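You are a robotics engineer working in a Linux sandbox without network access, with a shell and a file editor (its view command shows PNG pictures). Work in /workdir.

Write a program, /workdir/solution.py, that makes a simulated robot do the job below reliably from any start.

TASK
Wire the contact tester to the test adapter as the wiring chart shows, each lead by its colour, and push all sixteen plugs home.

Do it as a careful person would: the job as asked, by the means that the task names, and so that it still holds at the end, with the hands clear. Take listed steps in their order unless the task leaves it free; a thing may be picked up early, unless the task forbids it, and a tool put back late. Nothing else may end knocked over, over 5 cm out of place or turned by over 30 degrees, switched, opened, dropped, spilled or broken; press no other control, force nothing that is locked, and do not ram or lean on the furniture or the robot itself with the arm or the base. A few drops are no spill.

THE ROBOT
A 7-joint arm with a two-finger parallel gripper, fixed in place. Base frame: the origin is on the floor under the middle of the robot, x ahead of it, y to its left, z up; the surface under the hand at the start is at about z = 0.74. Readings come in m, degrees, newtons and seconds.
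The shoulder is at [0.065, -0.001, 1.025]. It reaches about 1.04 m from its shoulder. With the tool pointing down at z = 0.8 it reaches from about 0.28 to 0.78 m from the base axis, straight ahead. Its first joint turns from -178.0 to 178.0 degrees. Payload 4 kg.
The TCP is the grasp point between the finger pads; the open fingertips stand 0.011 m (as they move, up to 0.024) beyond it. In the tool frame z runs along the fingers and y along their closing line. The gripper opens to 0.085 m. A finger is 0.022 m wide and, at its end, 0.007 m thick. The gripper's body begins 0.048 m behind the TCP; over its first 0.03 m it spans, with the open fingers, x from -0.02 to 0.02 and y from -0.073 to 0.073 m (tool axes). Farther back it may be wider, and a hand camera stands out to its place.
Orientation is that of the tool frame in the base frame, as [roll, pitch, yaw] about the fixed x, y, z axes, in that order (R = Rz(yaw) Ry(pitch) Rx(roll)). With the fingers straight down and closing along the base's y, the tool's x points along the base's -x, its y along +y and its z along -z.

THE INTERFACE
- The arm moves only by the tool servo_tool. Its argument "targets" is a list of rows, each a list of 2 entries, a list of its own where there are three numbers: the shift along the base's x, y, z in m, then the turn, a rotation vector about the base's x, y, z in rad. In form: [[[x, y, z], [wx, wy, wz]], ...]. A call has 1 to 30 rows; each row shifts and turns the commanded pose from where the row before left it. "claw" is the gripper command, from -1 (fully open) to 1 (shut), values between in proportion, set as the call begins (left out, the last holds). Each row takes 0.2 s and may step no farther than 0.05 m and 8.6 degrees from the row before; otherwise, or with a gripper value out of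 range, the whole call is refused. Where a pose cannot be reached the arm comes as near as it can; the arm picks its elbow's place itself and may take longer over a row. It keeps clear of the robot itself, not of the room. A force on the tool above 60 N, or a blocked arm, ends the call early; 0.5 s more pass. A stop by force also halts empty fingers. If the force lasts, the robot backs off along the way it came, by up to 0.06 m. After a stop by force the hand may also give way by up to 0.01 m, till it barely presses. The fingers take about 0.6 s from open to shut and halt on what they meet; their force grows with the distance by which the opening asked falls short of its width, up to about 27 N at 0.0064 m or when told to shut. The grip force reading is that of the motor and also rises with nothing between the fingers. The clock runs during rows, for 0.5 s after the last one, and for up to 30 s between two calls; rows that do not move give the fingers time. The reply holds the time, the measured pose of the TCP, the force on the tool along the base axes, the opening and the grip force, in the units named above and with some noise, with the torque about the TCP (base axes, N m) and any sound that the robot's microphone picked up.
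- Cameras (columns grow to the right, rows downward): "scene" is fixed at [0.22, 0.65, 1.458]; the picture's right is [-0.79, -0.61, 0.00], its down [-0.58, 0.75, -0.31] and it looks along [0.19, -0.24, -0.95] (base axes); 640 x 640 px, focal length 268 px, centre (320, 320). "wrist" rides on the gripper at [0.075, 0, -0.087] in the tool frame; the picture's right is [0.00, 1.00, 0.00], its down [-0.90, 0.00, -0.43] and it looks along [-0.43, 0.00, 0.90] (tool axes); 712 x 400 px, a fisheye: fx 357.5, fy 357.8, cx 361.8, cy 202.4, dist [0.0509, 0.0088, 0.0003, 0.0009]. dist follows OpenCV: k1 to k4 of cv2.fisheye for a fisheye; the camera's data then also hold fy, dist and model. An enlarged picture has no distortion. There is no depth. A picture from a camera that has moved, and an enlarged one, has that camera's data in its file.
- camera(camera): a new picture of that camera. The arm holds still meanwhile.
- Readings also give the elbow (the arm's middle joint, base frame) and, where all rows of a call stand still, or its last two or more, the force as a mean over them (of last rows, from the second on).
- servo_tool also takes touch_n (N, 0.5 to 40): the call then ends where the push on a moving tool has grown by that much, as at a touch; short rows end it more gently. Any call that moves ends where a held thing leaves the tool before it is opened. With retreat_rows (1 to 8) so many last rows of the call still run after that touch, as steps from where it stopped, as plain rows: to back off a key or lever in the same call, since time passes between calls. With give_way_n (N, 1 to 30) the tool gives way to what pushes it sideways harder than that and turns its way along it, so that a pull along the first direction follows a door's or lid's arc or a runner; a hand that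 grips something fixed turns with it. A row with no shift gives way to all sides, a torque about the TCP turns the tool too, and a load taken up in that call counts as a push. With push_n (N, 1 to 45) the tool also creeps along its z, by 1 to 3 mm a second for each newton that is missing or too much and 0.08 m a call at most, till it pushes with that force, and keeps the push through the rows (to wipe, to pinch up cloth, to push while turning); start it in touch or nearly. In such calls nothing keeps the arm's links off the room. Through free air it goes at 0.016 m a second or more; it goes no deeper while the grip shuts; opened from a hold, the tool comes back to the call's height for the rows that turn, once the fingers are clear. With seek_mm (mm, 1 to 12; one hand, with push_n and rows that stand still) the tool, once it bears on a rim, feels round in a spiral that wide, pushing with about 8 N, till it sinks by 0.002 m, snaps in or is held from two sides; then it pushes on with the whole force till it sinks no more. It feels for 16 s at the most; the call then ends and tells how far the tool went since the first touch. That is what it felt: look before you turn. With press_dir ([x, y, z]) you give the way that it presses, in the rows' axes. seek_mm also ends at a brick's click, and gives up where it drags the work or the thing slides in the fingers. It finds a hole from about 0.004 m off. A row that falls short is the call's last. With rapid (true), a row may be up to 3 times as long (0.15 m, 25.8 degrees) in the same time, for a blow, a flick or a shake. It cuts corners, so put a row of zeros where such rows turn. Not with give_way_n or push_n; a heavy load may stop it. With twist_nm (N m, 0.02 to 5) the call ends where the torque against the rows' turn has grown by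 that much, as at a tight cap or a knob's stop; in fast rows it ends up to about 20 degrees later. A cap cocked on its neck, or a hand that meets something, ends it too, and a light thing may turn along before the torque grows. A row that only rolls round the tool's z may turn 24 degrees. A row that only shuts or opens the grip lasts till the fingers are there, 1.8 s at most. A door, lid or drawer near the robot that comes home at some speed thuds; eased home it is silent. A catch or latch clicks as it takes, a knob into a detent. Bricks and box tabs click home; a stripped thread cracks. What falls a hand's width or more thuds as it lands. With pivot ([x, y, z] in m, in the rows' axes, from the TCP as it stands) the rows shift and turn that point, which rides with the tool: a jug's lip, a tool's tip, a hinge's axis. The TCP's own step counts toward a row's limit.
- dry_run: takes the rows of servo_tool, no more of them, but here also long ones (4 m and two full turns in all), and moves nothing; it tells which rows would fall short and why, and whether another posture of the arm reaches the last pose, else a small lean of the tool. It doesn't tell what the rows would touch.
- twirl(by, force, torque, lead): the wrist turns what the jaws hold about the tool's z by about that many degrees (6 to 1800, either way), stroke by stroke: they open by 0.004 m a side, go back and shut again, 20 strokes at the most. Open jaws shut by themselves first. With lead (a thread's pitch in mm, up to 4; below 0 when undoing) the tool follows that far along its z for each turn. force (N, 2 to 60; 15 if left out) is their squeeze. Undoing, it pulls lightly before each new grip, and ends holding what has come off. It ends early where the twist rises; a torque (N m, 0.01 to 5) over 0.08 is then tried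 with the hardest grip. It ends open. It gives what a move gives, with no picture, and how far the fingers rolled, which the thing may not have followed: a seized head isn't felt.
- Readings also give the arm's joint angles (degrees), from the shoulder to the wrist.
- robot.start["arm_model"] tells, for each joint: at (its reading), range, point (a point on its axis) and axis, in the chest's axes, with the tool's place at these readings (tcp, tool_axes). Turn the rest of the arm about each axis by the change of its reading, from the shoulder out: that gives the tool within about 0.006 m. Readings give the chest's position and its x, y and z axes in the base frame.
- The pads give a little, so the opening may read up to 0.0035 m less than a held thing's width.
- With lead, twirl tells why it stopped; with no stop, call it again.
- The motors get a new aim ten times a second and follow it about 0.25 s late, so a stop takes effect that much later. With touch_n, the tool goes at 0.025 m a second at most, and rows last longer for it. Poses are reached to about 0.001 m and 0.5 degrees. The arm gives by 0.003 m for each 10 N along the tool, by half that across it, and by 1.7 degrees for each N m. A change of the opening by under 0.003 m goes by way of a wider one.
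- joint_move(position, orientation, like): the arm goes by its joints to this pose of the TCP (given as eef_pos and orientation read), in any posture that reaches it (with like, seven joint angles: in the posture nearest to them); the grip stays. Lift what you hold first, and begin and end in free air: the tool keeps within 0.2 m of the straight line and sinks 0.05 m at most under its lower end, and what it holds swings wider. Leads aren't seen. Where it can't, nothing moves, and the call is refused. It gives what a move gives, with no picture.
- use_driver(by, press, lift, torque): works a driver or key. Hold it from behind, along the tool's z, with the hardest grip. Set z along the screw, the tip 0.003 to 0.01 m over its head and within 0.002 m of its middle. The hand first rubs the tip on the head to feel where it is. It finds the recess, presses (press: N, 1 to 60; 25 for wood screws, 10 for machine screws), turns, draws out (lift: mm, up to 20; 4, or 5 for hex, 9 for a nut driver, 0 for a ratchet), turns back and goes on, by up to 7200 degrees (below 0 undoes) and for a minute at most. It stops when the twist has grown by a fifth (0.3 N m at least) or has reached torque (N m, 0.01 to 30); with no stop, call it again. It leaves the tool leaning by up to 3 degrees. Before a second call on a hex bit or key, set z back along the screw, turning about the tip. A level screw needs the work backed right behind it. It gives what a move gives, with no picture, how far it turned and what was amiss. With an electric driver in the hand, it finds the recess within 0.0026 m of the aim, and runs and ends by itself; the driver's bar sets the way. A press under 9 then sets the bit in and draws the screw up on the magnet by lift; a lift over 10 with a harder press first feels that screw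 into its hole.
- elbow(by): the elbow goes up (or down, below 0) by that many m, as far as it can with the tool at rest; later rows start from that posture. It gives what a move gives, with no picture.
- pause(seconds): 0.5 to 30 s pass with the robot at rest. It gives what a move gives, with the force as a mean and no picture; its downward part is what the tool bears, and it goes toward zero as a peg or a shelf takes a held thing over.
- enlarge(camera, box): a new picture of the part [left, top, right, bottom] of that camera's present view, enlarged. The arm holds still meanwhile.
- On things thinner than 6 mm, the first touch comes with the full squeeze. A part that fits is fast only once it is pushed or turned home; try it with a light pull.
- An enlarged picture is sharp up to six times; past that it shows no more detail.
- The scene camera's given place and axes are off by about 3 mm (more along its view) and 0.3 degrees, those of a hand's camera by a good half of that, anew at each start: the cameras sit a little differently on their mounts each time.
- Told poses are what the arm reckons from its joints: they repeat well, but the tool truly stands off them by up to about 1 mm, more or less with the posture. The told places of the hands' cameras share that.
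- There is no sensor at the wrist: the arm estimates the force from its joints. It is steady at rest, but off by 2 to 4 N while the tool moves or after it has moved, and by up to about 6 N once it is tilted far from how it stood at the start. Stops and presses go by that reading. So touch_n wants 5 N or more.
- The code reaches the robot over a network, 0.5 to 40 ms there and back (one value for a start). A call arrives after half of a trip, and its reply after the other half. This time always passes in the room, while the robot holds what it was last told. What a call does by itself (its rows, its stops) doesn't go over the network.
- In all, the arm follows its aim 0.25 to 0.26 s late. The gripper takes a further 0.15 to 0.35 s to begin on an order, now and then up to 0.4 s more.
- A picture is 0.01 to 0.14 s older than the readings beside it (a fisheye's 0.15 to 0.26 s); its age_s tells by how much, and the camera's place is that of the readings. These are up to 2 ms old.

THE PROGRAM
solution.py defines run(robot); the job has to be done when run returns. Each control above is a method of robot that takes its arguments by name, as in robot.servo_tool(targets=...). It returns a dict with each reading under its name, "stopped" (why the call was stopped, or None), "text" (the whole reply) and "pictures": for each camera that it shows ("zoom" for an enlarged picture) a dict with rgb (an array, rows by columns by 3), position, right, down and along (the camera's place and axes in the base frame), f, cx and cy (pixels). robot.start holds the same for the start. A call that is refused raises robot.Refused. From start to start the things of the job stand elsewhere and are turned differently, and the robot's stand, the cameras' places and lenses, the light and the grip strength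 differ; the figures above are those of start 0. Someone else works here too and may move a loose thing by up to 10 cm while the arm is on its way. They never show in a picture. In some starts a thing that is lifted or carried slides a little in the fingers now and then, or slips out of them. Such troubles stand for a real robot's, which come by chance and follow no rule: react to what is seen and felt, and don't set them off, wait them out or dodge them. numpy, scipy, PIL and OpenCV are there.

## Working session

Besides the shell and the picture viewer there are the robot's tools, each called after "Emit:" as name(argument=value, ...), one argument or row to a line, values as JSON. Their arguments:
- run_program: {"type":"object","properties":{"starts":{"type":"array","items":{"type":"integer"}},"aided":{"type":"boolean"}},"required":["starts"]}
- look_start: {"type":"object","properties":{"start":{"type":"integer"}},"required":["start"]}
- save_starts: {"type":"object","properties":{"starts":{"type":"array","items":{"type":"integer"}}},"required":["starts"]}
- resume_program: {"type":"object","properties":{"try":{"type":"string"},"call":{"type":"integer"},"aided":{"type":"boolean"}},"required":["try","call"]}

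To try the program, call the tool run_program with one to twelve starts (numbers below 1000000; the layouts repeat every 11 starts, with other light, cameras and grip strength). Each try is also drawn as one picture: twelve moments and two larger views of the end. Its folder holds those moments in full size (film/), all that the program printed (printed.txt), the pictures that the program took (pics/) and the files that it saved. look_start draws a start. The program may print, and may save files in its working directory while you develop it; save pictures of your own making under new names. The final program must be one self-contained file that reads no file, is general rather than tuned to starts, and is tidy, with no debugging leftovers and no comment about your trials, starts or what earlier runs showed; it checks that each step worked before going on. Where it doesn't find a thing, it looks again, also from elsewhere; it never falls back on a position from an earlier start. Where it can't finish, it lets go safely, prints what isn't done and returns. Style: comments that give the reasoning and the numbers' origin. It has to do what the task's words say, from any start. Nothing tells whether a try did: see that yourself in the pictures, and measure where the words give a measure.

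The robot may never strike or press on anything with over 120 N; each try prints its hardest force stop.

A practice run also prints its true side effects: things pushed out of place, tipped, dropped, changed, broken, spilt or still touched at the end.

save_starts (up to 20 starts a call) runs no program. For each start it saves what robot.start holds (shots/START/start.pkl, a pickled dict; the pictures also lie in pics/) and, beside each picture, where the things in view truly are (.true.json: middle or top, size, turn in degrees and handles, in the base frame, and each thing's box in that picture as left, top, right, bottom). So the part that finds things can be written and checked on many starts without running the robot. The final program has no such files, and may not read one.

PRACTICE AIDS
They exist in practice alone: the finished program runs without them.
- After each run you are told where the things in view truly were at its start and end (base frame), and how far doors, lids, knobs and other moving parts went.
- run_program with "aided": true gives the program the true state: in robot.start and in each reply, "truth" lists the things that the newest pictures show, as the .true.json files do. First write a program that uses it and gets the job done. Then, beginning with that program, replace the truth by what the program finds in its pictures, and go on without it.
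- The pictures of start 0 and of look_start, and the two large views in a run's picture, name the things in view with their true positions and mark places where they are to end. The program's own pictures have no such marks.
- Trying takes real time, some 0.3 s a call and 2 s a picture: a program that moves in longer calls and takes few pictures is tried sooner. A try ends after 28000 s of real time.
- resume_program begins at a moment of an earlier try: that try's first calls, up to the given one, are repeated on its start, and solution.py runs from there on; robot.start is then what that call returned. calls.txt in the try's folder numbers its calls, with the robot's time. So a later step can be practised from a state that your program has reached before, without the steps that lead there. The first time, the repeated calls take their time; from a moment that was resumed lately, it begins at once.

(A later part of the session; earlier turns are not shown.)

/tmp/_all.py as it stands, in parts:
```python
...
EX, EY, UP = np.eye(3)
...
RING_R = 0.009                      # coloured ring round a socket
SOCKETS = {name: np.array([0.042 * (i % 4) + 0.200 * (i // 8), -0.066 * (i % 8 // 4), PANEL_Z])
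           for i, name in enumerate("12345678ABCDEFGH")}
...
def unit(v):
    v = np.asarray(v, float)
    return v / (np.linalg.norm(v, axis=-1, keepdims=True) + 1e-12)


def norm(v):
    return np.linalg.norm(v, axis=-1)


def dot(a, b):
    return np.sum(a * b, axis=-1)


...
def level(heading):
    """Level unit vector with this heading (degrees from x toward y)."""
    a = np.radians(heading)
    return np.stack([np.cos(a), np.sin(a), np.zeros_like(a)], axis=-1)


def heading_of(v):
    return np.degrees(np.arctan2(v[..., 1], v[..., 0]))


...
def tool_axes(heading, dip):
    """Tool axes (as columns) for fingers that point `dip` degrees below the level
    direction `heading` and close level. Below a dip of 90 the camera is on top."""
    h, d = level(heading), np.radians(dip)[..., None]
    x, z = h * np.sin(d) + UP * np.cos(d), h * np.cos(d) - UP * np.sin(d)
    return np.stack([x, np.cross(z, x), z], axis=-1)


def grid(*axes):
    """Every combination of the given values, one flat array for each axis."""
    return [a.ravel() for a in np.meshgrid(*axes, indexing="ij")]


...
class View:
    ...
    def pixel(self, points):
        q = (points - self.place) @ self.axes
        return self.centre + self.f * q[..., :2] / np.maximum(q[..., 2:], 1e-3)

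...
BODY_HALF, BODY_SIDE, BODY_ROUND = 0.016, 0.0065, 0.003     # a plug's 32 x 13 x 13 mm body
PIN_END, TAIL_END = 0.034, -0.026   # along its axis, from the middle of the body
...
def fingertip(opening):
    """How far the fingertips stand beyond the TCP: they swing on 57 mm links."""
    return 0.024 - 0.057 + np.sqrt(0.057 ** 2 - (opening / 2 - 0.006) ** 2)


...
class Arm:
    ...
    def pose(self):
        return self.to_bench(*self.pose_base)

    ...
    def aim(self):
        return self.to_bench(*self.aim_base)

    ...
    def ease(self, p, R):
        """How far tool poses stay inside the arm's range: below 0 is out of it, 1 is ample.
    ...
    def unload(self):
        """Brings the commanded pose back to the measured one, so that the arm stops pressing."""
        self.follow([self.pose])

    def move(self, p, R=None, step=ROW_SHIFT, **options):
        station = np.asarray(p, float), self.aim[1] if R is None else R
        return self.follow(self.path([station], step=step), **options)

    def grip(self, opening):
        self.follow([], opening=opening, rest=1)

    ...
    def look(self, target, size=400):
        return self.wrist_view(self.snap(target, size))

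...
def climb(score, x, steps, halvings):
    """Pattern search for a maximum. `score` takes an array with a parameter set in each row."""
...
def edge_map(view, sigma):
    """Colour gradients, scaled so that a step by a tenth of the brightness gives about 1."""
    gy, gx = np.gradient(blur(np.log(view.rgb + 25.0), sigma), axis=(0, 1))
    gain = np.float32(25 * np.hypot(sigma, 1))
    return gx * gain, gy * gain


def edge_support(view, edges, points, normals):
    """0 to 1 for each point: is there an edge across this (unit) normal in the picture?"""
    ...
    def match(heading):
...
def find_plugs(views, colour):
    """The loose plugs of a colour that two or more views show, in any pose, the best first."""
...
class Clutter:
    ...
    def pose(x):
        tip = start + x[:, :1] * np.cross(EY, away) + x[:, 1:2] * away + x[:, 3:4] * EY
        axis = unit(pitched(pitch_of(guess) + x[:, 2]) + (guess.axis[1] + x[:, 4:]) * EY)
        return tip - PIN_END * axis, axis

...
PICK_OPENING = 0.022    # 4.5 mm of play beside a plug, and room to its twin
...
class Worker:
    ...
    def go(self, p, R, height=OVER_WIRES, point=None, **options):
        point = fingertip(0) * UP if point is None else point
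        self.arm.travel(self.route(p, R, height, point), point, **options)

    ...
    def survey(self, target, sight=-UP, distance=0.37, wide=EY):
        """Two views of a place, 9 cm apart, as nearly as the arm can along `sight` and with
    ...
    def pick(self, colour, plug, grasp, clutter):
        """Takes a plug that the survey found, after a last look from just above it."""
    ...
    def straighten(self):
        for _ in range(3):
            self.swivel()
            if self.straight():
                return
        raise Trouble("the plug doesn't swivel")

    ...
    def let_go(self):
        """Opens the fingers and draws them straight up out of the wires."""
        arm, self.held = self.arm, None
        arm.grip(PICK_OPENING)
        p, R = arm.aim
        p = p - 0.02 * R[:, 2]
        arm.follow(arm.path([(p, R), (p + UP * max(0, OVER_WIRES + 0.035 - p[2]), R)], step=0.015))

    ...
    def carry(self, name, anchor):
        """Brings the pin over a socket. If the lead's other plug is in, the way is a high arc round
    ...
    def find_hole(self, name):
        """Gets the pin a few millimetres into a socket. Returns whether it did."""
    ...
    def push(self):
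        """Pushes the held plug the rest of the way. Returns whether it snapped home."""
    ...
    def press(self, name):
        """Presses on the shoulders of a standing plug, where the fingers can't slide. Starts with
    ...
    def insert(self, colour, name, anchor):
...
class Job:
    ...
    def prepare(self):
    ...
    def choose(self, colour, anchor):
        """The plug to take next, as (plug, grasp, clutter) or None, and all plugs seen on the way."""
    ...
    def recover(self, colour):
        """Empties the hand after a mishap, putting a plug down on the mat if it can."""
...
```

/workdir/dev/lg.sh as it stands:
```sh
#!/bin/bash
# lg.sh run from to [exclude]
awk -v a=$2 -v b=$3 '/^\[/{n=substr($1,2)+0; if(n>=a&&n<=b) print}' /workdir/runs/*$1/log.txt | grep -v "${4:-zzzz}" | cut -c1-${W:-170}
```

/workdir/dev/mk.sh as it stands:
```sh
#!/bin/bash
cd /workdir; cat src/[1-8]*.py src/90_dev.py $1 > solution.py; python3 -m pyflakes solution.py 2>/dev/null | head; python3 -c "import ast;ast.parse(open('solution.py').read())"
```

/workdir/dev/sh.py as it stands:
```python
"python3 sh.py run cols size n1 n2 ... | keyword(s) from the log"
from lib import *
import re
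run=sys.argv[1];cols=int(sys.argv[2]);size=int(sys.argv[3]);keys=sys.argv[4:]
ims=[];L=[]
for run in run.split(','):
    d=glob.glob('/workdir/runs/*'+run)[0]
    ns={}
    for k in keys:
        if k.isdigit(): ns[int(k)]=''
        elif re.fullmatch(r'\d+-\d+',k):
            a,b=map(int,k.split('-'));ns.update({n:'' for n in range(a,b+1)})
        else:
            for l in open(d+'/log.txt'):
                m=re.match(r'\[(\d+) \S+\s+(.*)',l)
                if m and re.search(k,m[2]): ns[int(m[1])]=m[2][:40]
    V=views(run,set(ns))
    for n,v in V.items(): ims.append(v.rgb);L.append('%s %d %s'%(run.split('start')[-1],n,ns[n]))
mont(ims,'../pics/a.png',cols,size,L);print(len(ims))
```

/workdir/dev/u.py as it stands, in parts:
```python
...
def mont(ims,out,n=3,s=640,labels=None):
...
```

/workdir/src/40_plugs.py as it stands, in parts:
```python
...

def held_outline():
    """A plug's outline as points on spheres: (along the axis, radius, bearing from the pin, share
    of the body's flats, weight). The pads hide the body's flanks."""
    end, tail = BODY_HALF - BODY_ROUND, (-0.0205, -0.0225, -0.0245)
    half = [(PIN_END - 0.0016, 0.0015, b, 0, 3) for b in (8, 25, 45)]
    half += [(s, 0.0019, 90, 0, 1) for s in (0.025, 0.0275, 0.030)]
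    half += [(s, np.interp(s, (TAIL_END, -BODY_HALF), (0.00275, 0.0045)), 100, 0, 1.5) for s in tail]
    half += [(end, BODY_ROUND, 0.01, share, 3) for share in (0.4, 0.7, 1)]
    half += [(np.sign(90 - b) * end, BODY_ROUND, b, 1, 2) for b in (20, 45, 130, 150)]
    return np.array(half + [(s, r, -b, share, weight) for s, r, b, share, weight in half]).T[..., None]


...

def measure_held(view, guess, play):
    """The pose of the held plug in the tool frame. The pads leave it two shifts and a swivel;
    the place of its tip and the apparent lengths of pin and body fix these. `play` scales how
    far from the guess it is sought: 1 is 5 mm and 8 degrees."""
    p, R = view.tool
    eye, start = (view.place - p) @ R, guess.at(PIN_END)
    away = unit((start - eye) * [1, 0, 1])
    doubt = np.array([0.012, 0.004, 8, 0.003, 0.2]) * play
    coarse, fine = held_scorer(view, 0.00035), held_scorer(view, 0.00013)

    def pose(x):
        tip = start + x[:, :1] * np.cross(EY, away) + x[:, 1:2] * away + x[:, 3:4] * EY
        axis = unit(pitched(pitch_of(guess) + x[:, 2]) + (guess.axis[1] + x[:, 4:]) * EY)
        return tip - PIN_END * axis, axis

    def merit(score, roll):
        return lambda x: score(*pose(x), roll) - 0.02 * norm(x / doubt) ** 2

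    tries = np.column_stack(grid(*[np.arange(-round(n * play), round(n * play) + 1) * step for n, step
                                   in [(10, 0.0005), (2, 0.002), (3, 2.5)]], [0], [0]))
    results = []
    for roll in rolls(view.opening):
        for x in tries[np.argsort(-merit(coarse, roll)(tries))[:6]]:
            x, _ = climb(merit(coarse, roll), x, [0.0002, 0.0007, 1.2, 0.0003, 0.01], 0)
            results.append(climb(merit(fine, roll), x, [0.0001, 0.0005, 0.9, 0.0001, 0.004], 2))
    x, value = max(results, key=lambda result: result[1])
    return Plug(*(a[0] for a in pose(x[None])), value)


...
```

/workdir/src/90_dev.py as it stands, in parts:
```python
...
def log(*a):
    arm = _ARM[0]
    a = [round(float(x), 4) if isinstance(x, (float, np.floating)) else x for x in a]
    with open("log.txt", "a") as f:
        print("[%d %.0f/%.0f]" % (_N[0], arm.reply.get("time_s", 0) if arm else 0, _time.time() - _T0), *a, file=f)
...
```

View /workdir/pics/a.png

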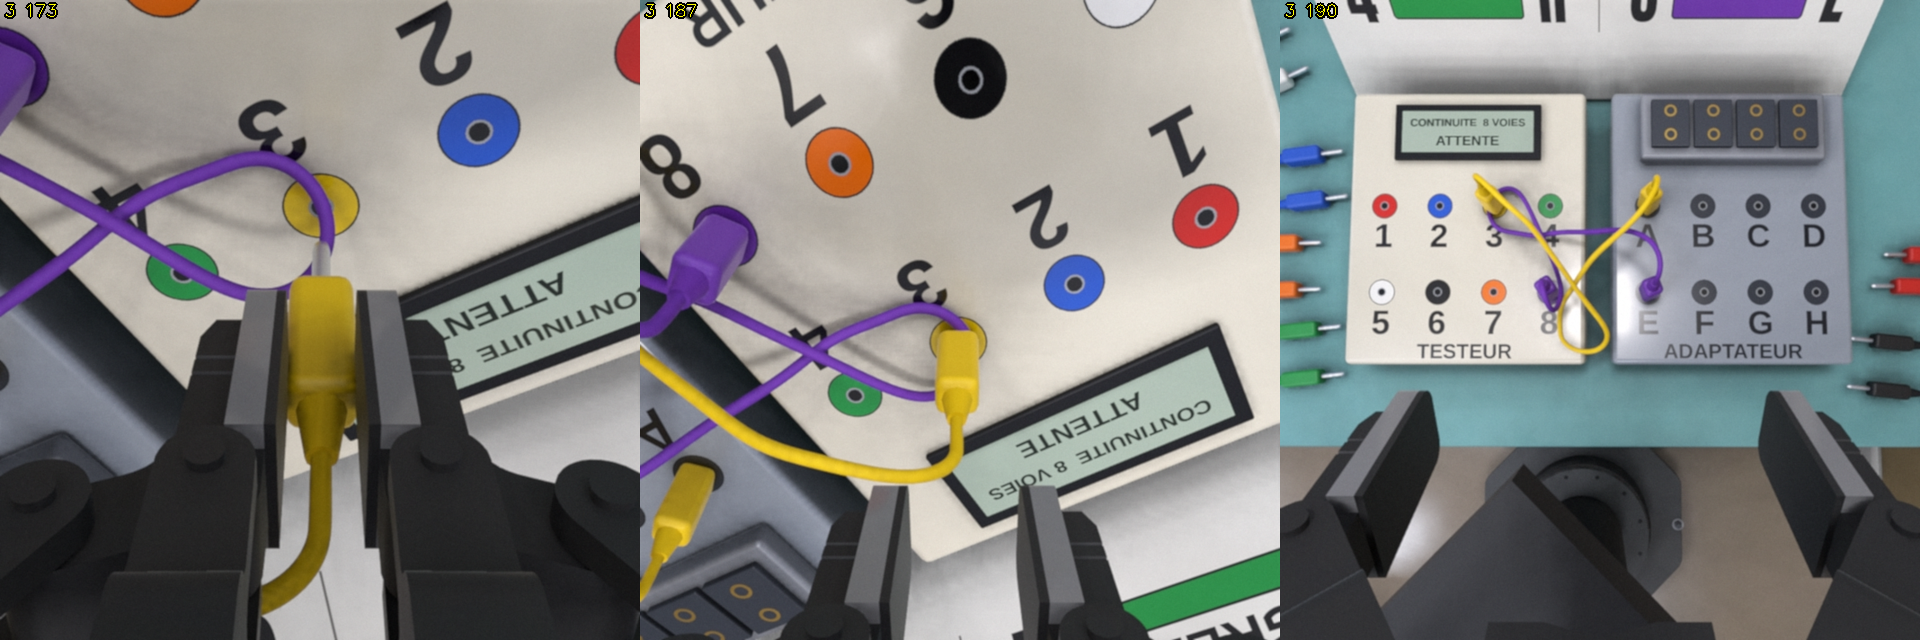

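```bash
cd /workdir; cat > dev/e12.py <<'E'
def run(robot):
    j=Job(robot);j.prepare();w=j.worker;arm=j.arm
    for colour,way,tilt,force in [("black",1,0,5),("red",1,15,5),("orange",-1,0,8),("blue",1,0,4)]:
        views=w.survey(j.sides[colour])
        plug=max(find_plugs(views,colour)[:2],key=lambda q:way*q.centre[1])
        away=np.cross(UP,plug.axis);away*=np.sign(away[1]*way)
        opts=[tool_axes(heading_of(away),90.+tilt),tool_axes(heading_of(-away),90.-tilt)]
        top=plug.centre+BODY_SIDE*UP
        R=max(opts,key=lambda R:arm.ease(top-R@(fingertip(0.008)*UP),R))
        p=top-R@(fingertip(0.008)*UP)
        log("drag",colour,plug,arm.ease(p,R))
        try:
            w.go(p+0.015*UP,R,opening=0.008)
            arm.move(p-0.006*UP,step=0.003,touch_n=5);log(" touch",(arm.pose[0]-p)*1000,arm.force)
            arm.look(top,260)
            arm.move(arm.aim[0]+0.022*away,step=0.003,push_n=force);log(" dragged",(arm.pose[0]-p)*1000,arm.force,arm.reply["text"])
            arm.aim_base=arm.pose_base
            arm.look(top,260)
            arm.move(arm.aim[0]+0.03*UP,step=0.01,rest=2);log(" up",(arm.pose[0]-arm.aim[0])*1000)
            arm.look(top,260)
            arm.aim_base=arm.pose_base
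            views=w.survey(j.sides[colour]);log(" now",find_plugs(views,colour)[:2])
        except Trouble as t: log("TROUBLE",t)
    for colour,name in [("yellow","A"),("white","5"),("black","G"),("blue","2")]:
        try:
            (_,plug,grasp,clutter),seen=j.choose(colour,None)
            w.pick(colour,plug,grasp,clutter);w.straighten();w.carry(name,None);w.find_hole(name)
            w.push();w.plugged[name]=colour
            for k in range(4):
                arm.grip(PICK_OPENING);arm.look(SOCKETS[name]+0.016*UP,220);log("seat",colour,name,[t['centre'][2] for t in arm.robot.truth if t['name']==colour+' test plug'])
                if k==3: break
                p0=arm.pose[0]
                arm.grip(0);arm.move(arm.aim[0]+0.0055*UP,step=0.002);log(" pulled",(arm.pose[0]-p0)*1000,arm.force);arm.unload()
            log(w.press(name));w.let_go();arm.look(SOCKETS[name],300)
        except Trouble as t: log("TROUBLE",t);j.recover(colour)
E
dev/mk.sh dev/e12.py
```

```text
(no output)
```

Emit:
run_program(
  starts=[1,8],
  aided=true,
)

```text
start 1: the program ran to its end; ended at 346 s after 260 calls; force stops 0; side effects: none; picture: runs/016_start1/film.png
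truly, at the start (base frame, m): red test lead middle [0.719, -0.014, 0.744]; red test plug middle [0.652, 0.09, 0.746], turned -164.0 degrees; red test plug middle [0.689, 0.107, 0.746], turned 155.0 degrees; blue test lead middle [0.273, 0.61, 0.743]; blue test plug middle [0.343, 0.508, 0.746], turned 136.0 degrees; blue test plug middle [0.372, 0.536, 0.746], turned 133.0 degrees; yellow test lead middle [0.88, 0.135, 0.743]; yellow test plug middle [0.798, 0.227, 0.746], turned 134.0 degrees; yellow test plug middle [0.831, 0.249, 0.746], turned 120.0 degrees; green test lead middle [0.136, 0.559, 0.743]; green test plug middle [0.189, 0.447, 0.746], turned 130.0 degrees; green test plug middle [0.222, 0.47, 0.746], turned 120.0 degrees; white test lead middle [0.342, 0.727, 0.743]; white test plug middle [0.382, 0.61, 0.746], turned 124.0 degrees; white test plug middle [0.418, 0.629, 0.746], turned 114.0 degrees; black test lead middle [0.699, -0.077, 0.744]
truly, at the end (base frame, m): red test lead middle [0.704, -0.007, 0.744]; red test plug middle [0.65, 0.11, 0.748], turned -70.0 degrees; red test plug middle [0.689, 0.108, 0.746], turned 58.0 degrees; blue test lead middle [0.275, 0.611, 0.743]; blue test plug middle [0.343, 0.508, 0.746], turned 132.0 degrees; blue test plug middle [0.382, 0.545, 0.746], turned 34.0 degrees; yellow test lead middle [0.622, 0.207, 0.812]; yellow test plug middle [0.765, 0.239, 0.746], turned -69.0 degrees; yellow test plug middle [0.535, 0.292, 0.802], turned -15.0 degrees; green test lead middle [0.136, 0.559, 0.743]; green test plug middle [0.189, 0.447, 0.746], turned 130.0 degrees; green test plug middle [0.222, 0.47, 0.746], turned 120.0 degrees; white test lead middle [0.306, 0.468, 0.791]; white test plug middle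 [0.41, 0.579, 0.748], turned -38.0 degrees; white test plug middle [0.347, 0.387, 0.802], turned -83.0 degrees; black test lead middle [0.66, 0.15, 0.826]

start 8: the program ran to its end; ended at 346 s after 260 calls; force stops 0; side effects: none; picture: runs/016_start8/film.png
truly, at the start (base frame, m): red test lead middle [0.818, -0.028, 0.743]; red test plug middle [0.715, 0.042, 0.746], turned 140.0 degrees; red test plug middle [0.743, 0.071, 0.746], turned 132.0 degrees; blue test lead middle [0.323, 0.58, 0.743]; blue test plug middle [0.377, 0.469, 0.746], turned 127.0 degrees; blue test plug middle [0.41, 0.492, 0.746], turned 124.0 degrees; yellow test lead middle [0.911, 0.066, 0.743]; yellow test plug middle [0.818, 0.148, 0.746], turned 141.0 degrees; yellow test plug middle [0.849, 0.174, 0.746], turned 127.0 degrees; green test lead middle [0.164, 0.432, 0.743]; green test plug middle [0.258, 0.351, 0.746], turned 164.0 degrees; green test plug middle [0.279, 0.386, 0.746], turned 147.0 degrees; white test lead middle [0.387, 0.675, 0.743]; white test plug middle [0.442, 0.564, 0.746], turned 132.0 degrees; white test plug middle [0.475, 0.587, 0.746], turned 122.0 degrees; black test lead middle [0.696, -0.094, 0.743]
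truly, at the end (base frame, m): red test lead middle [0.818, -0.028, 0.743]; red test plug middle [0.715, 0.042, 0.746], turned 140.0 degrees; red test plug middle [0.743, 0.071, 0.746], turned 133.0 degrees; blue test lead middle [0.325, 0.582, 0.743]; blue test plug middle [0.377, 0.469, 0.746], turned -173.0 degrees; blue test plug middle [0.42, 0.499, 0.746], turned 38.0 degrees; yellow test lead middle [0.672, 0.184, 0.795]; yellow test plug middle [0.571, 0.257, 0.802], turned -10.0 degrees; yellow test plug middle [0.843, 0.2, 0.746], turned 103.0 degrees; green test lead middle [0.164, 0.432, 0.743]; green test plug middle [0.258, 0.351, 0.746], turned 164.0 degrees; green test plug middle [0.279, 0.386, 0.746], turned 147.0 degrees; white test lead middle [0.346, 0.433, 0.789]; white test plug middle [0.456, 0.538, 0.748], turned -41.0 degrees; white test plug middle [0.382, 0.352, 0.802], turned -87.0 degrees; black test lead middle [0.682, 0.158, 0.821]
```

```bash
cd /workdir; dev/lg.sh 016_start1 15 300 'survey\|peck\|ring\|swivel\|stance\|grasp\|close\|held'; grep -A14 dragged runs/016_start1/log.txt | head -16;  dev/lg.sh 016_start8 15 300 | grep 'drag\|now\|seat\|TROU'; cd dev; python3 sh.py 016_start1,016_start8 8 240 seat
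```

```text
[26 41/37] drag black Plug([ 466.3 -116.8    6.5] h171 up0 s0.78) 1.0
[28 48/40]  touch [ 0.0938 -0.4287 -0.1576] [0.9878 0.992  1.9   ]
[30 50/44]  dragged [ 3.8663 21.2168 -0.2576] [ 1.5619 -2.9665  3.9   ] time_s: 49.6
[32 51/46]  up [-0.1426  0.5654 -1.2   ]
[37 56/52]  now [Plug([ 454.  -146.7    6.5] h174 up0 s0.80), Plug([ 468.2 -102.8    6.5] h169 up0 s0.78)]
[41 60/56] drag red Plug([442.8 -22.7   6.5] h157 up0 s0.93) -0.0357
[41 60/56] ROUTE tight -0.305
[42 64/58] SHORT [ 0.4437 -0.0191  0.1643] [ 0.4452 -0.017   0.0511] [ 11.1  74.6   3.4   2.6   0.7 116.    8.2] [2.2618 0.4291 0.1   ] time_s: 64.0
[42 64/58] TROUBLE the arm didn't get there (it fell short)
[48 74/64] drag orange Plug([-98.1 -60.3   6.5] h0 up0 s0.93) 1.0
[51 81/67]  touch [ 0.6197 -0.9427  0.0424] [ 1.2055 -1.6238  0.7   ]
[53 83/70]  dragged [  0.0186 -17.561   -0.3576] [2.1805 5.4494 7.1   ] time_s: 83.1
[55 85/72]  up [ 1.0002 -4.8062 -5.2   ]
[61 91/78]  now [Plug([-97.7 -20.6   6.5] h0 up0 s0.93), Plug([-98.1 -71.7   6.5] h-2 up0 s0.93)]
[65 94/81] drag blue Plug([-91.6  56.7   6.5] h-1 up0 s0.89) 1.0
[68 101/84]  touch [-0.6233 -0.5772 -0.1576] [ 1.419  -2.2597  0.7   ]
[70 103/88]  dragged [ 0.4597 22.194  -0.2576] [ 1.4187 -2.1183  2.5   ] time_s: 103.2
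[72 105/91]  up [-0.4231 -0.5666 -1.6   ]
[77 110/96]  now [Plug([-91.   71.    6.5] h2 up0 s0.89), Plug([-91.8  16.9   6.5] h-1 up0 s0.89)]
[82 118/102] yellow x [Plug([443.2 178.5   6.5] h167 up0 s0.95), Plug([434.4 139.7   6.5] h166 up0 s0.95)]
[89 129/108]   gripped 0.0128 [-0.001   0.0012  0.0021] [ 2.5899 -0.8996  0.34  ] [  3.   78.3 -17.9  28.  -13.   59.9  83.9] 44.9
[109 156/144] HEARD snap
[109 158/144]   push -18.5 [-0.1 -8.8 21.7] snap False 0.0128 45.2
[112 160/147] seat yellow A [0.746, 0.802]
[114 162/149]  pulled [0.1405 0.4246 2.    ] [ 0.917   1.0626 -8.3   ]
[117 165/152] seat yellow A [0.746, 0.804]
[119 167/154]  pulled [ 0.4252 -0.4234  2.7   ] [ 4.3144 -0.4858 -5.8   ]
[122 169/156] seat yellow A [0.746, 0.809]
[124 172/158]  pulled [0.2825 0.142  1.9   ] [ 2.5462 -0.2774 -3.4   ]
[127 174/161] seat yellow A [0.746, 0.811]
[130 179/166]   press [-0.6  1.1 -0.2] [-0.9 -5.2  3.1]  True 0.0084
[131 180/167] -0.0002
[138 188/177] white x [Plug([-125.5  156.1    6.5] h-17 up0 s0.92), Plug([-137.1  117.9    6.5] h-17 up0 s0.92)]
[145 201/185]   gripped 0.0132 [ 0.001  -0.0001 -0.0001] [ 1.4178 -1.6658 -0.84  ] [  71.4   67.5   25.6   46.8  -21.2   60.5 -114.6] 45.0
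[164 225/222] HEARD snap
[164 228/222]   push -18.4 [ 0.9  0.2 -0.6] snap True 0.0128 44.5
[167 230/224] seat white 5 [0.748, 0.802]
[169 232/226]  pulled [ 0.0709 -0.0706  0.3   ] [ 0.4876  3.4659 -9.6   ]
[172 234/229] seat white 5 [0.748, 0.804]
[174 236/231]  pulled [-0.4951  0.0697  2.1   ] [ 2.6098  3.0461 -9.1   ]
[177 238/234] seat white 5 [0.748, 0.808]
[179 240/236]  pulled [-0.2819 -0.4249  4.4   ] [ 0.0697  0.4951 -2.9   ]
[182 243/238] seat white 5 [0.748, 0.813]
[185 248/244]   press [ 0.6 -0.1 -0.2] [ 2.5 -2.8  3.8]  True 0.0084
[186 249/246] -0.0002
[194 258/256] black x [Plug([ 453.5 -146.7    6.5] h174 up0 s0.82), Plug([ 467.5 -103.1    6.5] h170 up0 s0.79)]
[201 272/263]   gripped 0.0132 [0.001  0.0007 0.0006] [ 2.2223 -0.9287  0.18  ] [-23.5  63.9 -28.8  64.9   5.   68.6 119.3] 44.6
[221 297/303] HEARD snap
[221 299/303]   push -18.5 [-0.7 -5.7 21.6] snap False 0.0128 45.1
[224 301/305] seat black G []
[226 303/307]  pulled [-0.3549  0.6356  0.2   ] [ 4.0207  4.6047 -8.8   ]
[229 306/310] seat black G []
[231 308/312]  pulled [-0.4264  0.989   0.6   ] [ 1.9003  4.176  -6.9   ]
[234 310/315] seat black G []
[236 312/317]  pulled [-0.3549  0.6356  0.1   ] [ 2.0457  2.3378 -9.4   ]
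[239 314/319] seat black G []
[242 319/324]   press [ 0.7  0.5 -0.1] [1.8 1.  3.9]  True 0.0084
[243 320/325] -0.0001
[251 329/333] blue x [Plug([-91.1  70.9   6.5] h2 up0 s0.76), Plug([-92.1  17.1   6.5] h0 up0 s0.76)]
[258 342/342]   touched 0.0074
[258 342/342] TROUBLE something lies under the fingers
[30 50/44]  dragged [ 3.8663 21.2168 -0.2576] [ 1.5619 -2.9665  3.9   ] time_s: 49.6
eef_pos: [0.658, 0.0327, 0.777]
orientation: [179.9, 0.0, 35.8]
contact_force: [-1.0, -3.2, 3.9]
moment: [0.14, -0.01, 0.13]
gripper_width: 0.0076
finger_force: 0.1
joint angles: [0.7, 54.8, -4.7, 70.7, 4.8, 54.7, 29.6]
elbow: [0.4041, -0.001, 1.268]
joints allow a turn about the tool's z of: [240.0, -170.0]
chest position: [-0.0001, 0.0, 1.0249]
chest axes: [[1.0, 0.0, 0.0001], [0.0, 1.0, 0.0], [-0.0001, 0.0, 1.0]]
[32 51/46]  up [-0.1426  0.5654 -1.2   ]
[33 51/47] survey [ 0.45 -0.01  0.  ] 0.0 75.0 0.2313
[37 56/52]  now [Plug([ 454.  -146.7    6.5] h174 up0 s0.80), Plug([ 468.2 -102.8    6.5] h169 up0 s0.78)]
--
[26 40/37] drag black Plug([ 423.1 -122.     6.5] h172 up0 s0.84) 1.0
[30 50/43]  dragged [ 3.6029 21.2157 -0.6722] [ 0.8535 -2.9684  6.7   ] time_s: 49.5
[37 56/50]  now [Plug([ 417.6 -161.4    6.5] h172 up0 s0.85), Plug([ 424.8 -108.3    6.5] h170 up0 s0.83)]
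[41 60/54] drag red Plug([456.   -9.1   6.5] h-179 up0 s0.94) -0.6802
[43 65/56] TROUBLE the arm didn't get there (it fell short)
[49 74/62] drag orange Plug([-127.3  -71.     6.5] h11 up0 s0.93) 1.0
[53 82/67]  dragged [  3.7292 -17.061   -0.2722] [0.8426 3.537  8.3   ] time_s: 82.2
[60 89/75]  now [Plug([-125.5  -81.9    6.5] h9 up0 s0.93), Plug([-134.8  -31.5    6.5] h11 up0 s0.93)]
[64 92/78] drag blue Plug([-83.   52.8   6.5] h-10 up0 s0.89) 1.0
[69 102/84]  dragged [ 3.8453 22.8909 -0.4722] [-0.9151 -2.4764  3.    ] time_s: 102.0
[77 110/95]  now [Plug([-80.7  66.9   6.5] h-7 up0 s0.89), Plug([-90.   13.7   6.5] h-9 up0 s0.88)]
[112 161/145] seat yellow A [0.802, 0.746]
[117 165/150] seat yellow A [0.804, 0.746]
[122 169/153] seat yellow A [0.805, 0.746]
[127 174/157] seat yellow A [0.805, 0.746]
[169 232/218] seat white 5 [0.748, 0.802]
[174 236/223] seat white 5 [0.748, 0.804]
[179 240/227] seat white 5 [0.748, 0.809]
[184 245/232] seat white 5 [0.748, 0.815]
[224 300/292] seat black G []
[229 304/297] seat black G []
[234 310/302] seat black G []
[239 314/306] seat black G []
[258 343/331] TROUBLE something lies under the fingers
24
```

View /workdir/pics/a.png

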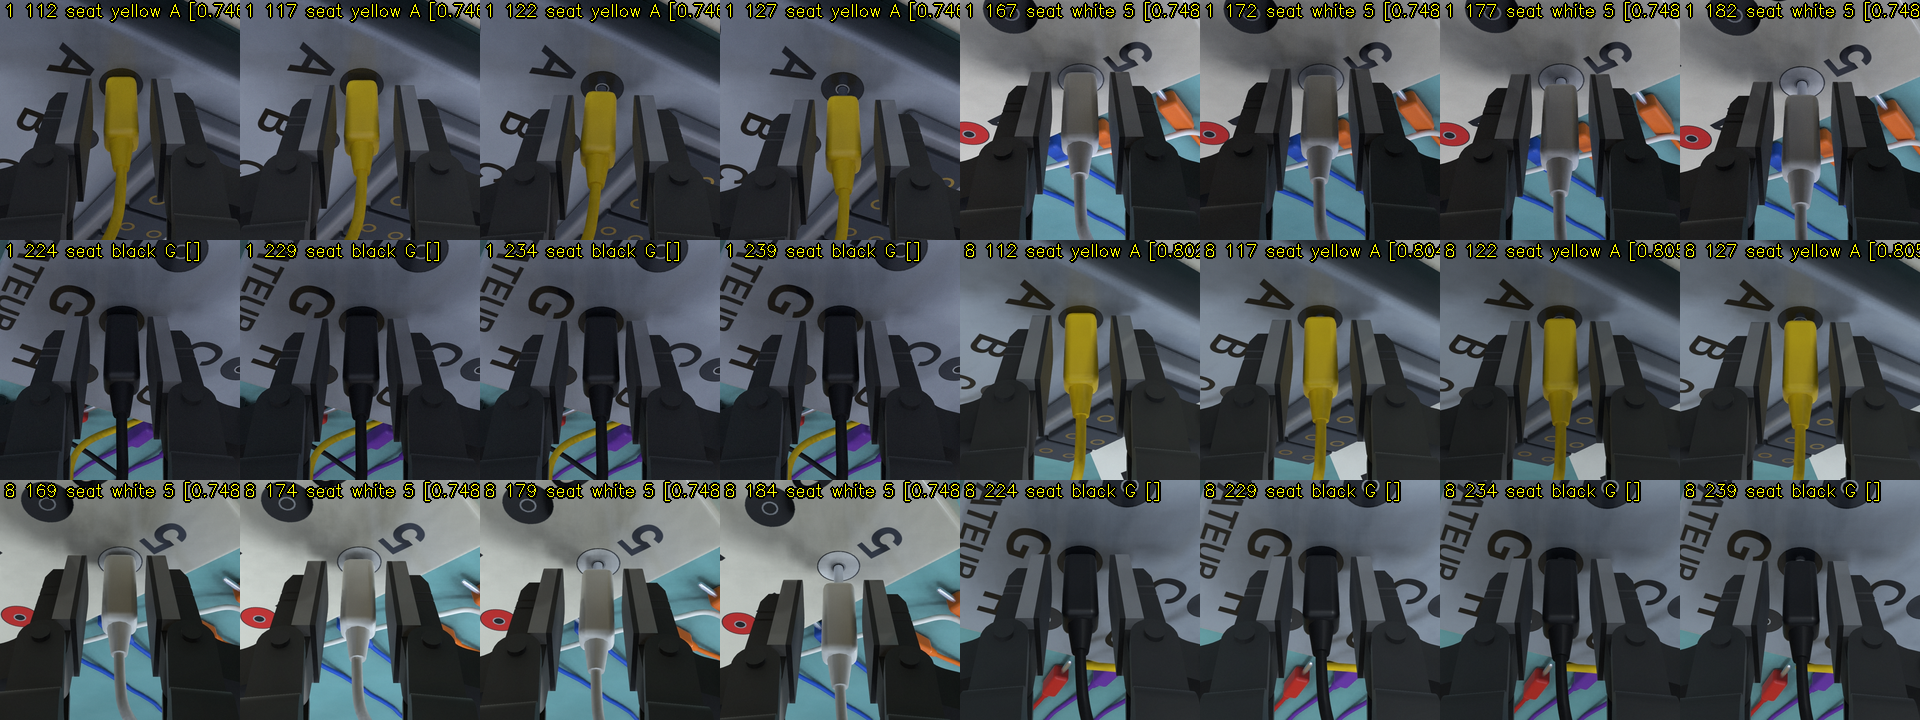

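```bash
cd /workdir; python3 - <<'E'
p='src/40_plugs.py';s=open(p).read()
a=s.index("def held_outline");b=s.index("def measure_held")
s=s[:a]+'''def outline_of(*parts):
    """Parts of a plug's outline, as points on spheres: (along the axis, radius, bearing from the
    pin, share of the body's flats, weight)."""
    end = BODY_HALF - BODY_ROUND
    halves = {
        "pin": [(PIN_END - 0.0016, 0.0015, b, 0, 3) for b in (8, 25, 45)]
        + [(s, 0.0019, 90, 0, 1) for s in (0.025, 0.0275, 0.030)],
        "ends": [(end, BODY_ROUND, 0.01, share, 3) for share in (0.4, 0.7, 1)]
        + [(np.sign(90 - b) * end, BODY_ROUND, b, 1, 2) for b in (20, 45, 130, 150)],
        "flanks": [(s, BODY_ROUND, 90, 1, 1) for s in np.linspace(-0.01, 0.01, 5)],
        "tail": [(s, np.interp(s, (TAIL_END, -BODY_HALF), (0.00275, 0.0045)), 100, 0, 1.5)
                 for s in (-0.0205, -0.0225, -0.0245)]}
    half = np.vstack([halves[part] for part in parts])
    return np.vstack([half, half * [1, 1, -1, 1, 1]]).T[..., None]


def outline_scorer(view, edges, outline):
    """A function that tells how much (0 to 1) of a plug's outline the view shows. It takes centres,
    axes and how far (degrees) the flats are rolled from facing along `facing`."""
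    s, radius, bearing, share, weight = outline
    ahead, aside = np.cos(np.radians(bearing)), np.sin(np.radians(bearing))

    def score(centres, axes, roll, facing):
        centre, axis = centres[:, None], axes[:, None]
        sight = unit(centre + s * axis - view.place)
        across = unit(np.cross(sight, axis))
        normals = ahead * np.cross(across, sight) + aside * across
        toward = unit(np.cross(facing, axis))
        side = np.cross(axis, toward)
        flats = [np.cos(a) * toward + np.sin(a) * side for a in np.radians([roll, roll + 90])]
        corner = (BODY_SIDE - BODY_ROUND) * sum(np.sign(dot(normals, n))[..., None] * n for n in flats)
        corner = (share > 0) * (corner - (1 - share) * dot(corner, side)[..., None] * side)
        points = centre + s * axis + corner + radius * normals
        return edge_support(view, edges, points, normals) @ weight[:, 0] / weight.sum()

    return score


def held_scorer(view, sharpness):
    """Like outline_scorer, for a plug between the pads (they hide its flanks), with poses in the
    tool frame and edges blurred by `sharpness` (m)."""
    p, R = view.tool
    edges = edge_map(view, sharpness * view.f / norm(p + 0.02 * R[:, 2] - view.place))
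    score = outline_scorer(view, edges, outline_of("pin", "ends", "tail"))
    return lambda centres, axes, roll: score(p + centres @ R.T, axes @ R.T, roll, R[:, 1])


'''+s[b:]
s+='''GAPS = np.arange(-0.002, 0.014, 0.00025)    # under a standing plug; it pops out at about 11 mm


def seat_profile(view, socket):
    """How well a view shows a plug standing in a socket with each of the GAPS under its body.
    The plug is measured against the socket's ring, so that the camera's own error drops out."""
    edges = edge_map(view, max(0.8, 0.0002 * view.f / norm(socket - view.place)))
    toward = unit((view.place - socket) * [1, 1, 0])
    aside = np.cross(UP, toward)
    rim = level(heading_of(toward) + np.arange(-120, 121, 8.0))     # the plug hides the rest

    def ring(shifts):
        centres = socket + np.insert(shifts, 2, 0, axis=1)[:, None]
        return edge_support(view, edges, centres + RING_R * rim, rim).mean(axis=1)

    shifts = np.column_stack(grid(*[np.arange(-0.0028, 0.003, 0.0004)] * 2))
    shift, ring_fit = climb(ring, shifts[ring(shifts).argmax()], [0.0002] * 2, 1)
    gap, sway = grid(GAPS, [-0.0004, -0.0002, 0, 0.0002, 0.0004])
    centres = socket + np.append(shift, BODY_HALF) + gap[:, None] * UP + sway[:, None] * aside
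    score = outline_scorer(view, edges, outline_of("ends", "flanks", "tail"))
    fits = [score(centres, 0 * centres - UP, roll, aside) for roll in (0, 8, -8, 18, -18, 30, -30, 45)]
    seat_profile.last = shift, ring_fit  #D
    return np.max(fits, axis=0).reshape(len(GAPS), -1).max(axis=1)


'''
open(p,'w').write(s)
E
cd dev; cat > g17.py <<'E'
from lib import *
import re
def truth_gap(v,colour,name):
    for t in v.d['truth'] or []:
        if t['name']==colour+' test plug':
            c=(np.array(t['centre'])-v.d['origin'])@v.d['frame']
            if norm((c-SOCKETS[name])[:2])<0.006: return round((t['centre'][2]-0.802)*1000)
if __name__=='__main__':
  for run in sys.argv[2:]:
    d=glob.glob('/workdir/runs/*'+run)[0];ns={}
    for l in open(d+'/log.txt'):
        m=re.match(r'\[(\d+) \S+\s+'+sys.argv[1]+r' (\w+) (\w)\b',l)
        if m: ns[int(m[1])]=m[2],m[3]
    out=[]
    for n,v in views(run,set(ns)).items():
        c,name=ns[n];pr=seat_profile(v,SOCKETS[name]);i=pr.argmax();sh,rf=seat_profile.last
        out.append('%d %s%s t%s g%.2f f%.2f/%.2f r%.2f'%(n,c[:3],name,truth_gap(v,c,name),GAPS[i]*1000,pr[i],pr[abs(GAPS-GAPS[i])>0.0012].max(),rf))
    print(run,' | '.join(out))
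E
python3 g17.py seat 016_start1 016_start8; python3 g17.py RESULT 015_start0 015_start3 015_start17
```

```text
016_start1 112 yelA t0 g0.75 f0.68/0.52 r0.54 | 117 yelA t2 g3.00 f0.61/0.52 r0.56 | 122 yelA t7 g8.50 f0.67/0.50 r0.55 | 127 yelA t9 g11.00 f0.65/0.48 r0.54 | 167 whi5 t0 g0.00 f0.63/0.47 r0.75 | 172 whi5 t2 g1.50 f0.67/0.44 r0.75 | 177 whi5 t6 g6.50 f0.54/0.50 r0.79 | 182 whi5 t11 g11.25 f0.59/0.52 r0.81 | 224 blaG tNone g0.50 f0.76/0.50 r0.58 | 229 blaG tNone g1.00 f0.58/0.57 r0.58 | 234 blaG tNone g1.50 f0.72/0.46 r0.58 | 239 blaG tNone g1.50 f0.72/0.47 r0.58
016_start8 112 yelA t0 g0.25 f0.70/0.47 r0.52 | 117 yelA t2 g2.50 f0.61/0.47 r0.54 | 122 yelA t3 g3.25 f0.61/0.48 r0.52 | 127 yelA t3 g3.75 f0.75/0.43 r0.52 | 169 whi5 t0 g0.25 f0.70/0.50 r0.78 | 174 whi5 t2 g2.50 f0.60/0.45 r0.80 | 179 whi5 t7 g4.50 f0.46/0.44 r0.82 | 184 whi5 t13 g13.75 f0.57/0.46 r0.82 | 224 blaG tNone g0.50 f0.71/0.45 r0.58 | 229 blaG tNone g1.00 f0.67/0.45 r0.57 | 234 blaG tNone g2.50 f0.63/0.45 r0.59 | 239 blaG tNone g3.50 f0.68/0.44 r0.57
015_start0 58 purE tNone g1.25 f0.81/0.59 r0.67 | 112 pur8 tNone g1.75 f0.75/0.59 r0.77 | 150 yelA t0 g0.50 f0.74/0.66 r0.70 | 185 yelA t0 g0.50 f0.71/0.65 r0.70 | 223 yel3 t0 g-0.25 f0.73/0.62 r0.73 | 261 blu2 t0 g1.00 f0.80/0.60 r0.77 | 303 bluF t0 g1.00 f0.81/0.59 r0.66 | 340 gre4 t0 g1.50 f0.78/0.57 r0.71 | 392 gre4 t0 g1.25 f0.79/0.63 r0.73 | 437 greH t0 g1.75 f0.81/0.61 r0.64 | 476 blaG tNone g0.75 f0.69/0.58 r0.66 | 517 bla6 tNone g0.25 f0.86/0.73 r0.78 | 555 whi5 t0 g0.00 f0.62/0.49 r0.84 | 590 whiB t0 g1.00 f0.75/0.59 r0.64 | 628 ora7 tNone g1.75 f0.56/0.56 r0.55 | 671 oraD tNone g1.00 f0.77/0.66 r0.64 | 709 redC t0 g1.25 f0.74/0.61 r0.64 | 751 red1 t0 g1.00 f0.80/0.62 r0.76
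015_start3 53 purE tNone g0.25 f0.75/0.64 r0.74 | 114 pur8 tNone g0.50 f0.73/0.56 r0.77 | 152 yelA t0 g0.50 f0.76/0.69 r0.71 | 187 yel3 t2 g2.50 f0.68/0.59 r0.62 | 225 blu2 t0 g0.25 f0.73/0.62 r0.76 | 267 bluF t0 g0.25 f0.77/0.63 r0.71 | 304 gre4 t0 g0.50 f0.72/0.58 r0.73 | 349 greH t0 g0.25 f0.76/0.61 r0.72 | 387 blaG tNone g0.75 f0.61/0.50 r0.56 | 428 bla6 tNone g-1.00 f0.82/0.75 r0.84 | 466 whi5 t0 g0.25 f0.55/0.48 r0.73 | 500 whiB t0 g0.50 f0.70/0.61 r0.66 | 538 ora7 tNone g1.00 f0.67/0.54 r0.48 | 582 oraD tNone g1.00 f0.76/0.65 r0.66 | 621 redC t0 g0.25 f0.76/0.62 r0.69 | 702 redC t0 g0.50 f0.63/0.58 r0.48 | 740 red1 t0 g0.00 f0.80/0.63 r0.77
015_start17 57 purE tNone g0.75 f0.82/0.60 r0.68 | 97 purE tNone g1.00 f0.78/0.62 r0.66 | 135 pur8 tNone g1.25 f0.75/0.64 r0.79 | 176 yelA t0 g2.25 f0.72/0.61 r0.61 | 212 yel3 t0 g0.50 f0.79/0.59 r0.80 | 250 blu2 t0 g0.50 f0.80/0.62 r0.78 | 284 bluF t0 g1.00 f0.77/0.61 r0.66 | 323 gre4 t0 g0.75 f0.78/0.61 r0.75 | 358 gre4 t0 g1.00 f0.79/0.61 r0.74 | 397 greH t0 g1.25 f0.78/0.60 r0.64 | 434 blaG tNone g0.25 f0.74/0.58 r0.64 | 495 blaG tNone g1.00 f0.68/0.51 r0.67 | 532 bla6 tNone g0.25 f0.84/0.68 r0.81 | 570 whi5 t0 g0.25 f0.54/0.46 r0.84 | 605 whiB t0 g-2.00 f0.38/0.19 r0.47 | 644 ora7 tNone g1.25 f0.61/0.54 r0.67 | 684 oraD tNone g1.25 f0.73/0.58 r0.63 | 721 redC t0 g3.50 f0.33/0.33 r0.45 | 758 red1 t0 g1.00 f0.78/0.60 r0.77
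```

```bash
cd /workdir/dev; cat > g18.py <<'E'
from lib import *
ims=[];L=[]
for run,items in [('016_start1',[(112,'A'),(122,'A'),(167,'5'),(229,'G')]),('016_start8',[(179,'5')]),('015_start0',[(112,'8'),(437,'H')]),('015_start17',[(176,'A'),(605,'B'),(721,'C')])]:
    V=views(run,{n for n,_ in items})
    for n,name in items:
        v=V[n];so=SOCKETS[name];pr=seat_profile(v,so);sh,_=seat_profile.last;g=GAPS[pr.argmax()]
        c=v.pixel(so+0.018*UP);r=0.026*v.f/norm(so+0.018*UP-v.place);k=380/2/r
        M=np.array([[k,0,190-k*(c[0]-.5)],[0,k,190-k*(c[1]-.5)]])
        im=cv2.warpAffine(v.rgb,M,(380,380),flags=cv2.INTER_CUBIC);im=(255*(im/255.)**0.6).astype(np.uint8)
        for P in so+np.append(sh,0)+RING_R*level(np.arange(0,360,15.)):
            q=(v.pixel(P)-c)*k+190;cv2.circle(im,(int(q[0]*16),int(q[1]*16)),16,(255,0,255),-1,cv2.LINE_AA,4)
        ims.append(im);L.append('%d g%.2f'%(n,g*1000))
mont(ims,'../pics/a.png',5,380,L)
E
python3 g18.py
```

```text
(no output)
```

View /workdir/pics/a.png

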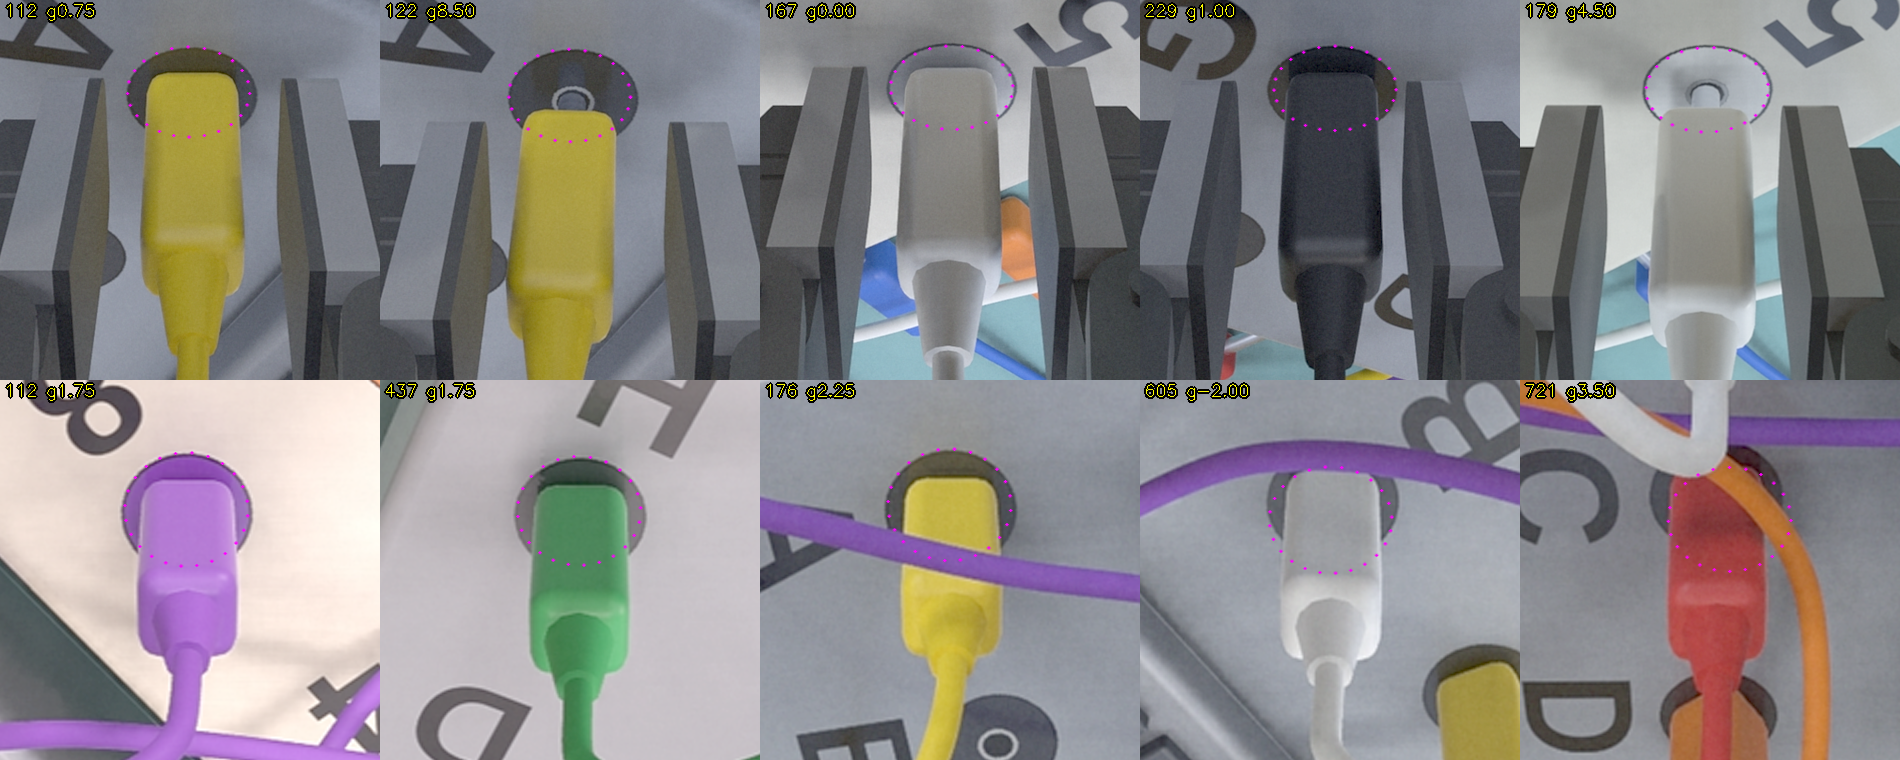

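```bash
cd /workdir/dev; cat > g19.py <<'E'
from lib import *
import lib,re
from g17 import truth_gap
data=[]
for key,runs in [('seat',['016_start1','016_start8']),('RESULT',['015_start0','015_start3','015_start17'])]:
  for run in runs:
    d=glob.glob('/workdir/runs/*'+run)[0];ns={}
    for l in open(d+'/log.txt'):
        m=re.match(r'\[(\d+) \S+\s+'+key+r' (\w+) (\w)\b',l)
        if m: ns[int(m[1])]=m[2],m[3]
    for n,v in views(run,set(ns)).items(): data.append((key,v,*ns[n]))
for r in [9.2,9.4,9.5,9.6,9.7,9.8]:
    lib.RING_R=r/1000;res={}
    for key,v,c,name in data:
        t=truth_gap(v,c,name)
        if t is None and key=='seat' or (t or 0)>3: continue
        pr=seat_profile(v,SOCKETS[name]);i=pr.argmax();sh,rf=seat_profile.last
        if pr[i]>0.5: res.setdefault((key,name.isdigit()),[]).append((GAPS[i]*1000-(t or 0),pr[i],rf))
    print(r,{k:'%.2f+-%.2f f%.2f r%.2f'%(np.mean(a,0)[0],np.std(a,0)[0],*np.mean(a,0)[1:]) for k,a in res.items()})
E
python3 g19.py
```

```text
9.2 {('seat', False): '0.33+-0.28 f0.79 r0.59', ('seat', True): '0.06+-0.11 f0.66 r0.74', ('RESULT', False): '0.16+-0.43 f0.76 r0.74', ('RESULT', True): '0.26+-0.68 f0.74 r0.78'}
9.4 {('seat', False): '0.17+-0.19 f0.80 r0.75', ('seat', True): '-0.17+-0.31 f0.67 r0.72', ('RESULT', False): '0.08+-0.58 f0.76 r0.78', ('RESULT', True): '0.04+-0.52 f0.74 r0.81'}
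9.5 {('seat', False): '0.08+-0.24 f0.81 r0.78', ('seat', True): '0.08+-0.24 f0.66 r0.70', ('RESULT', False): '-0.06+-0.64 f0.76 r0.80', ('RESULT', True): '-0.26+-0.46 f0.75 r0.82'}
9.6 {('seat', False): '0.04+-0.27 f0.81 r0.79', ('seat', True): '0.06+-0.37 f0.65 r0.75', ('RESULT', False): '-0.30+-0.67 f0.76 r0.80', ('RESULT', True): '-0.25+-0.47 f0.75 r0.82'}
9.7 {('seat', False): '-0.12+-0.19 f0.81 r0.79', ('seat', True): '0.00+-0.35 f0.65 r0.76', ('RESULT', False): '-0.44+-0.69 f0.76 r0.80', ('RESULT', True): '-0.44+-0.47 f0.74 r0.82'}
9.8 {('seat', False): '-0.17+-0.24 f0.81 r0.77', ('seat', True): '-0.06+-0.27 f0.66 r0.74', ('RESULT', False): '-0.55+-0.67 f0.76 r0.79', ('RESULT', True): '-0.59+-0.38 f0.74 r0.82'}
```

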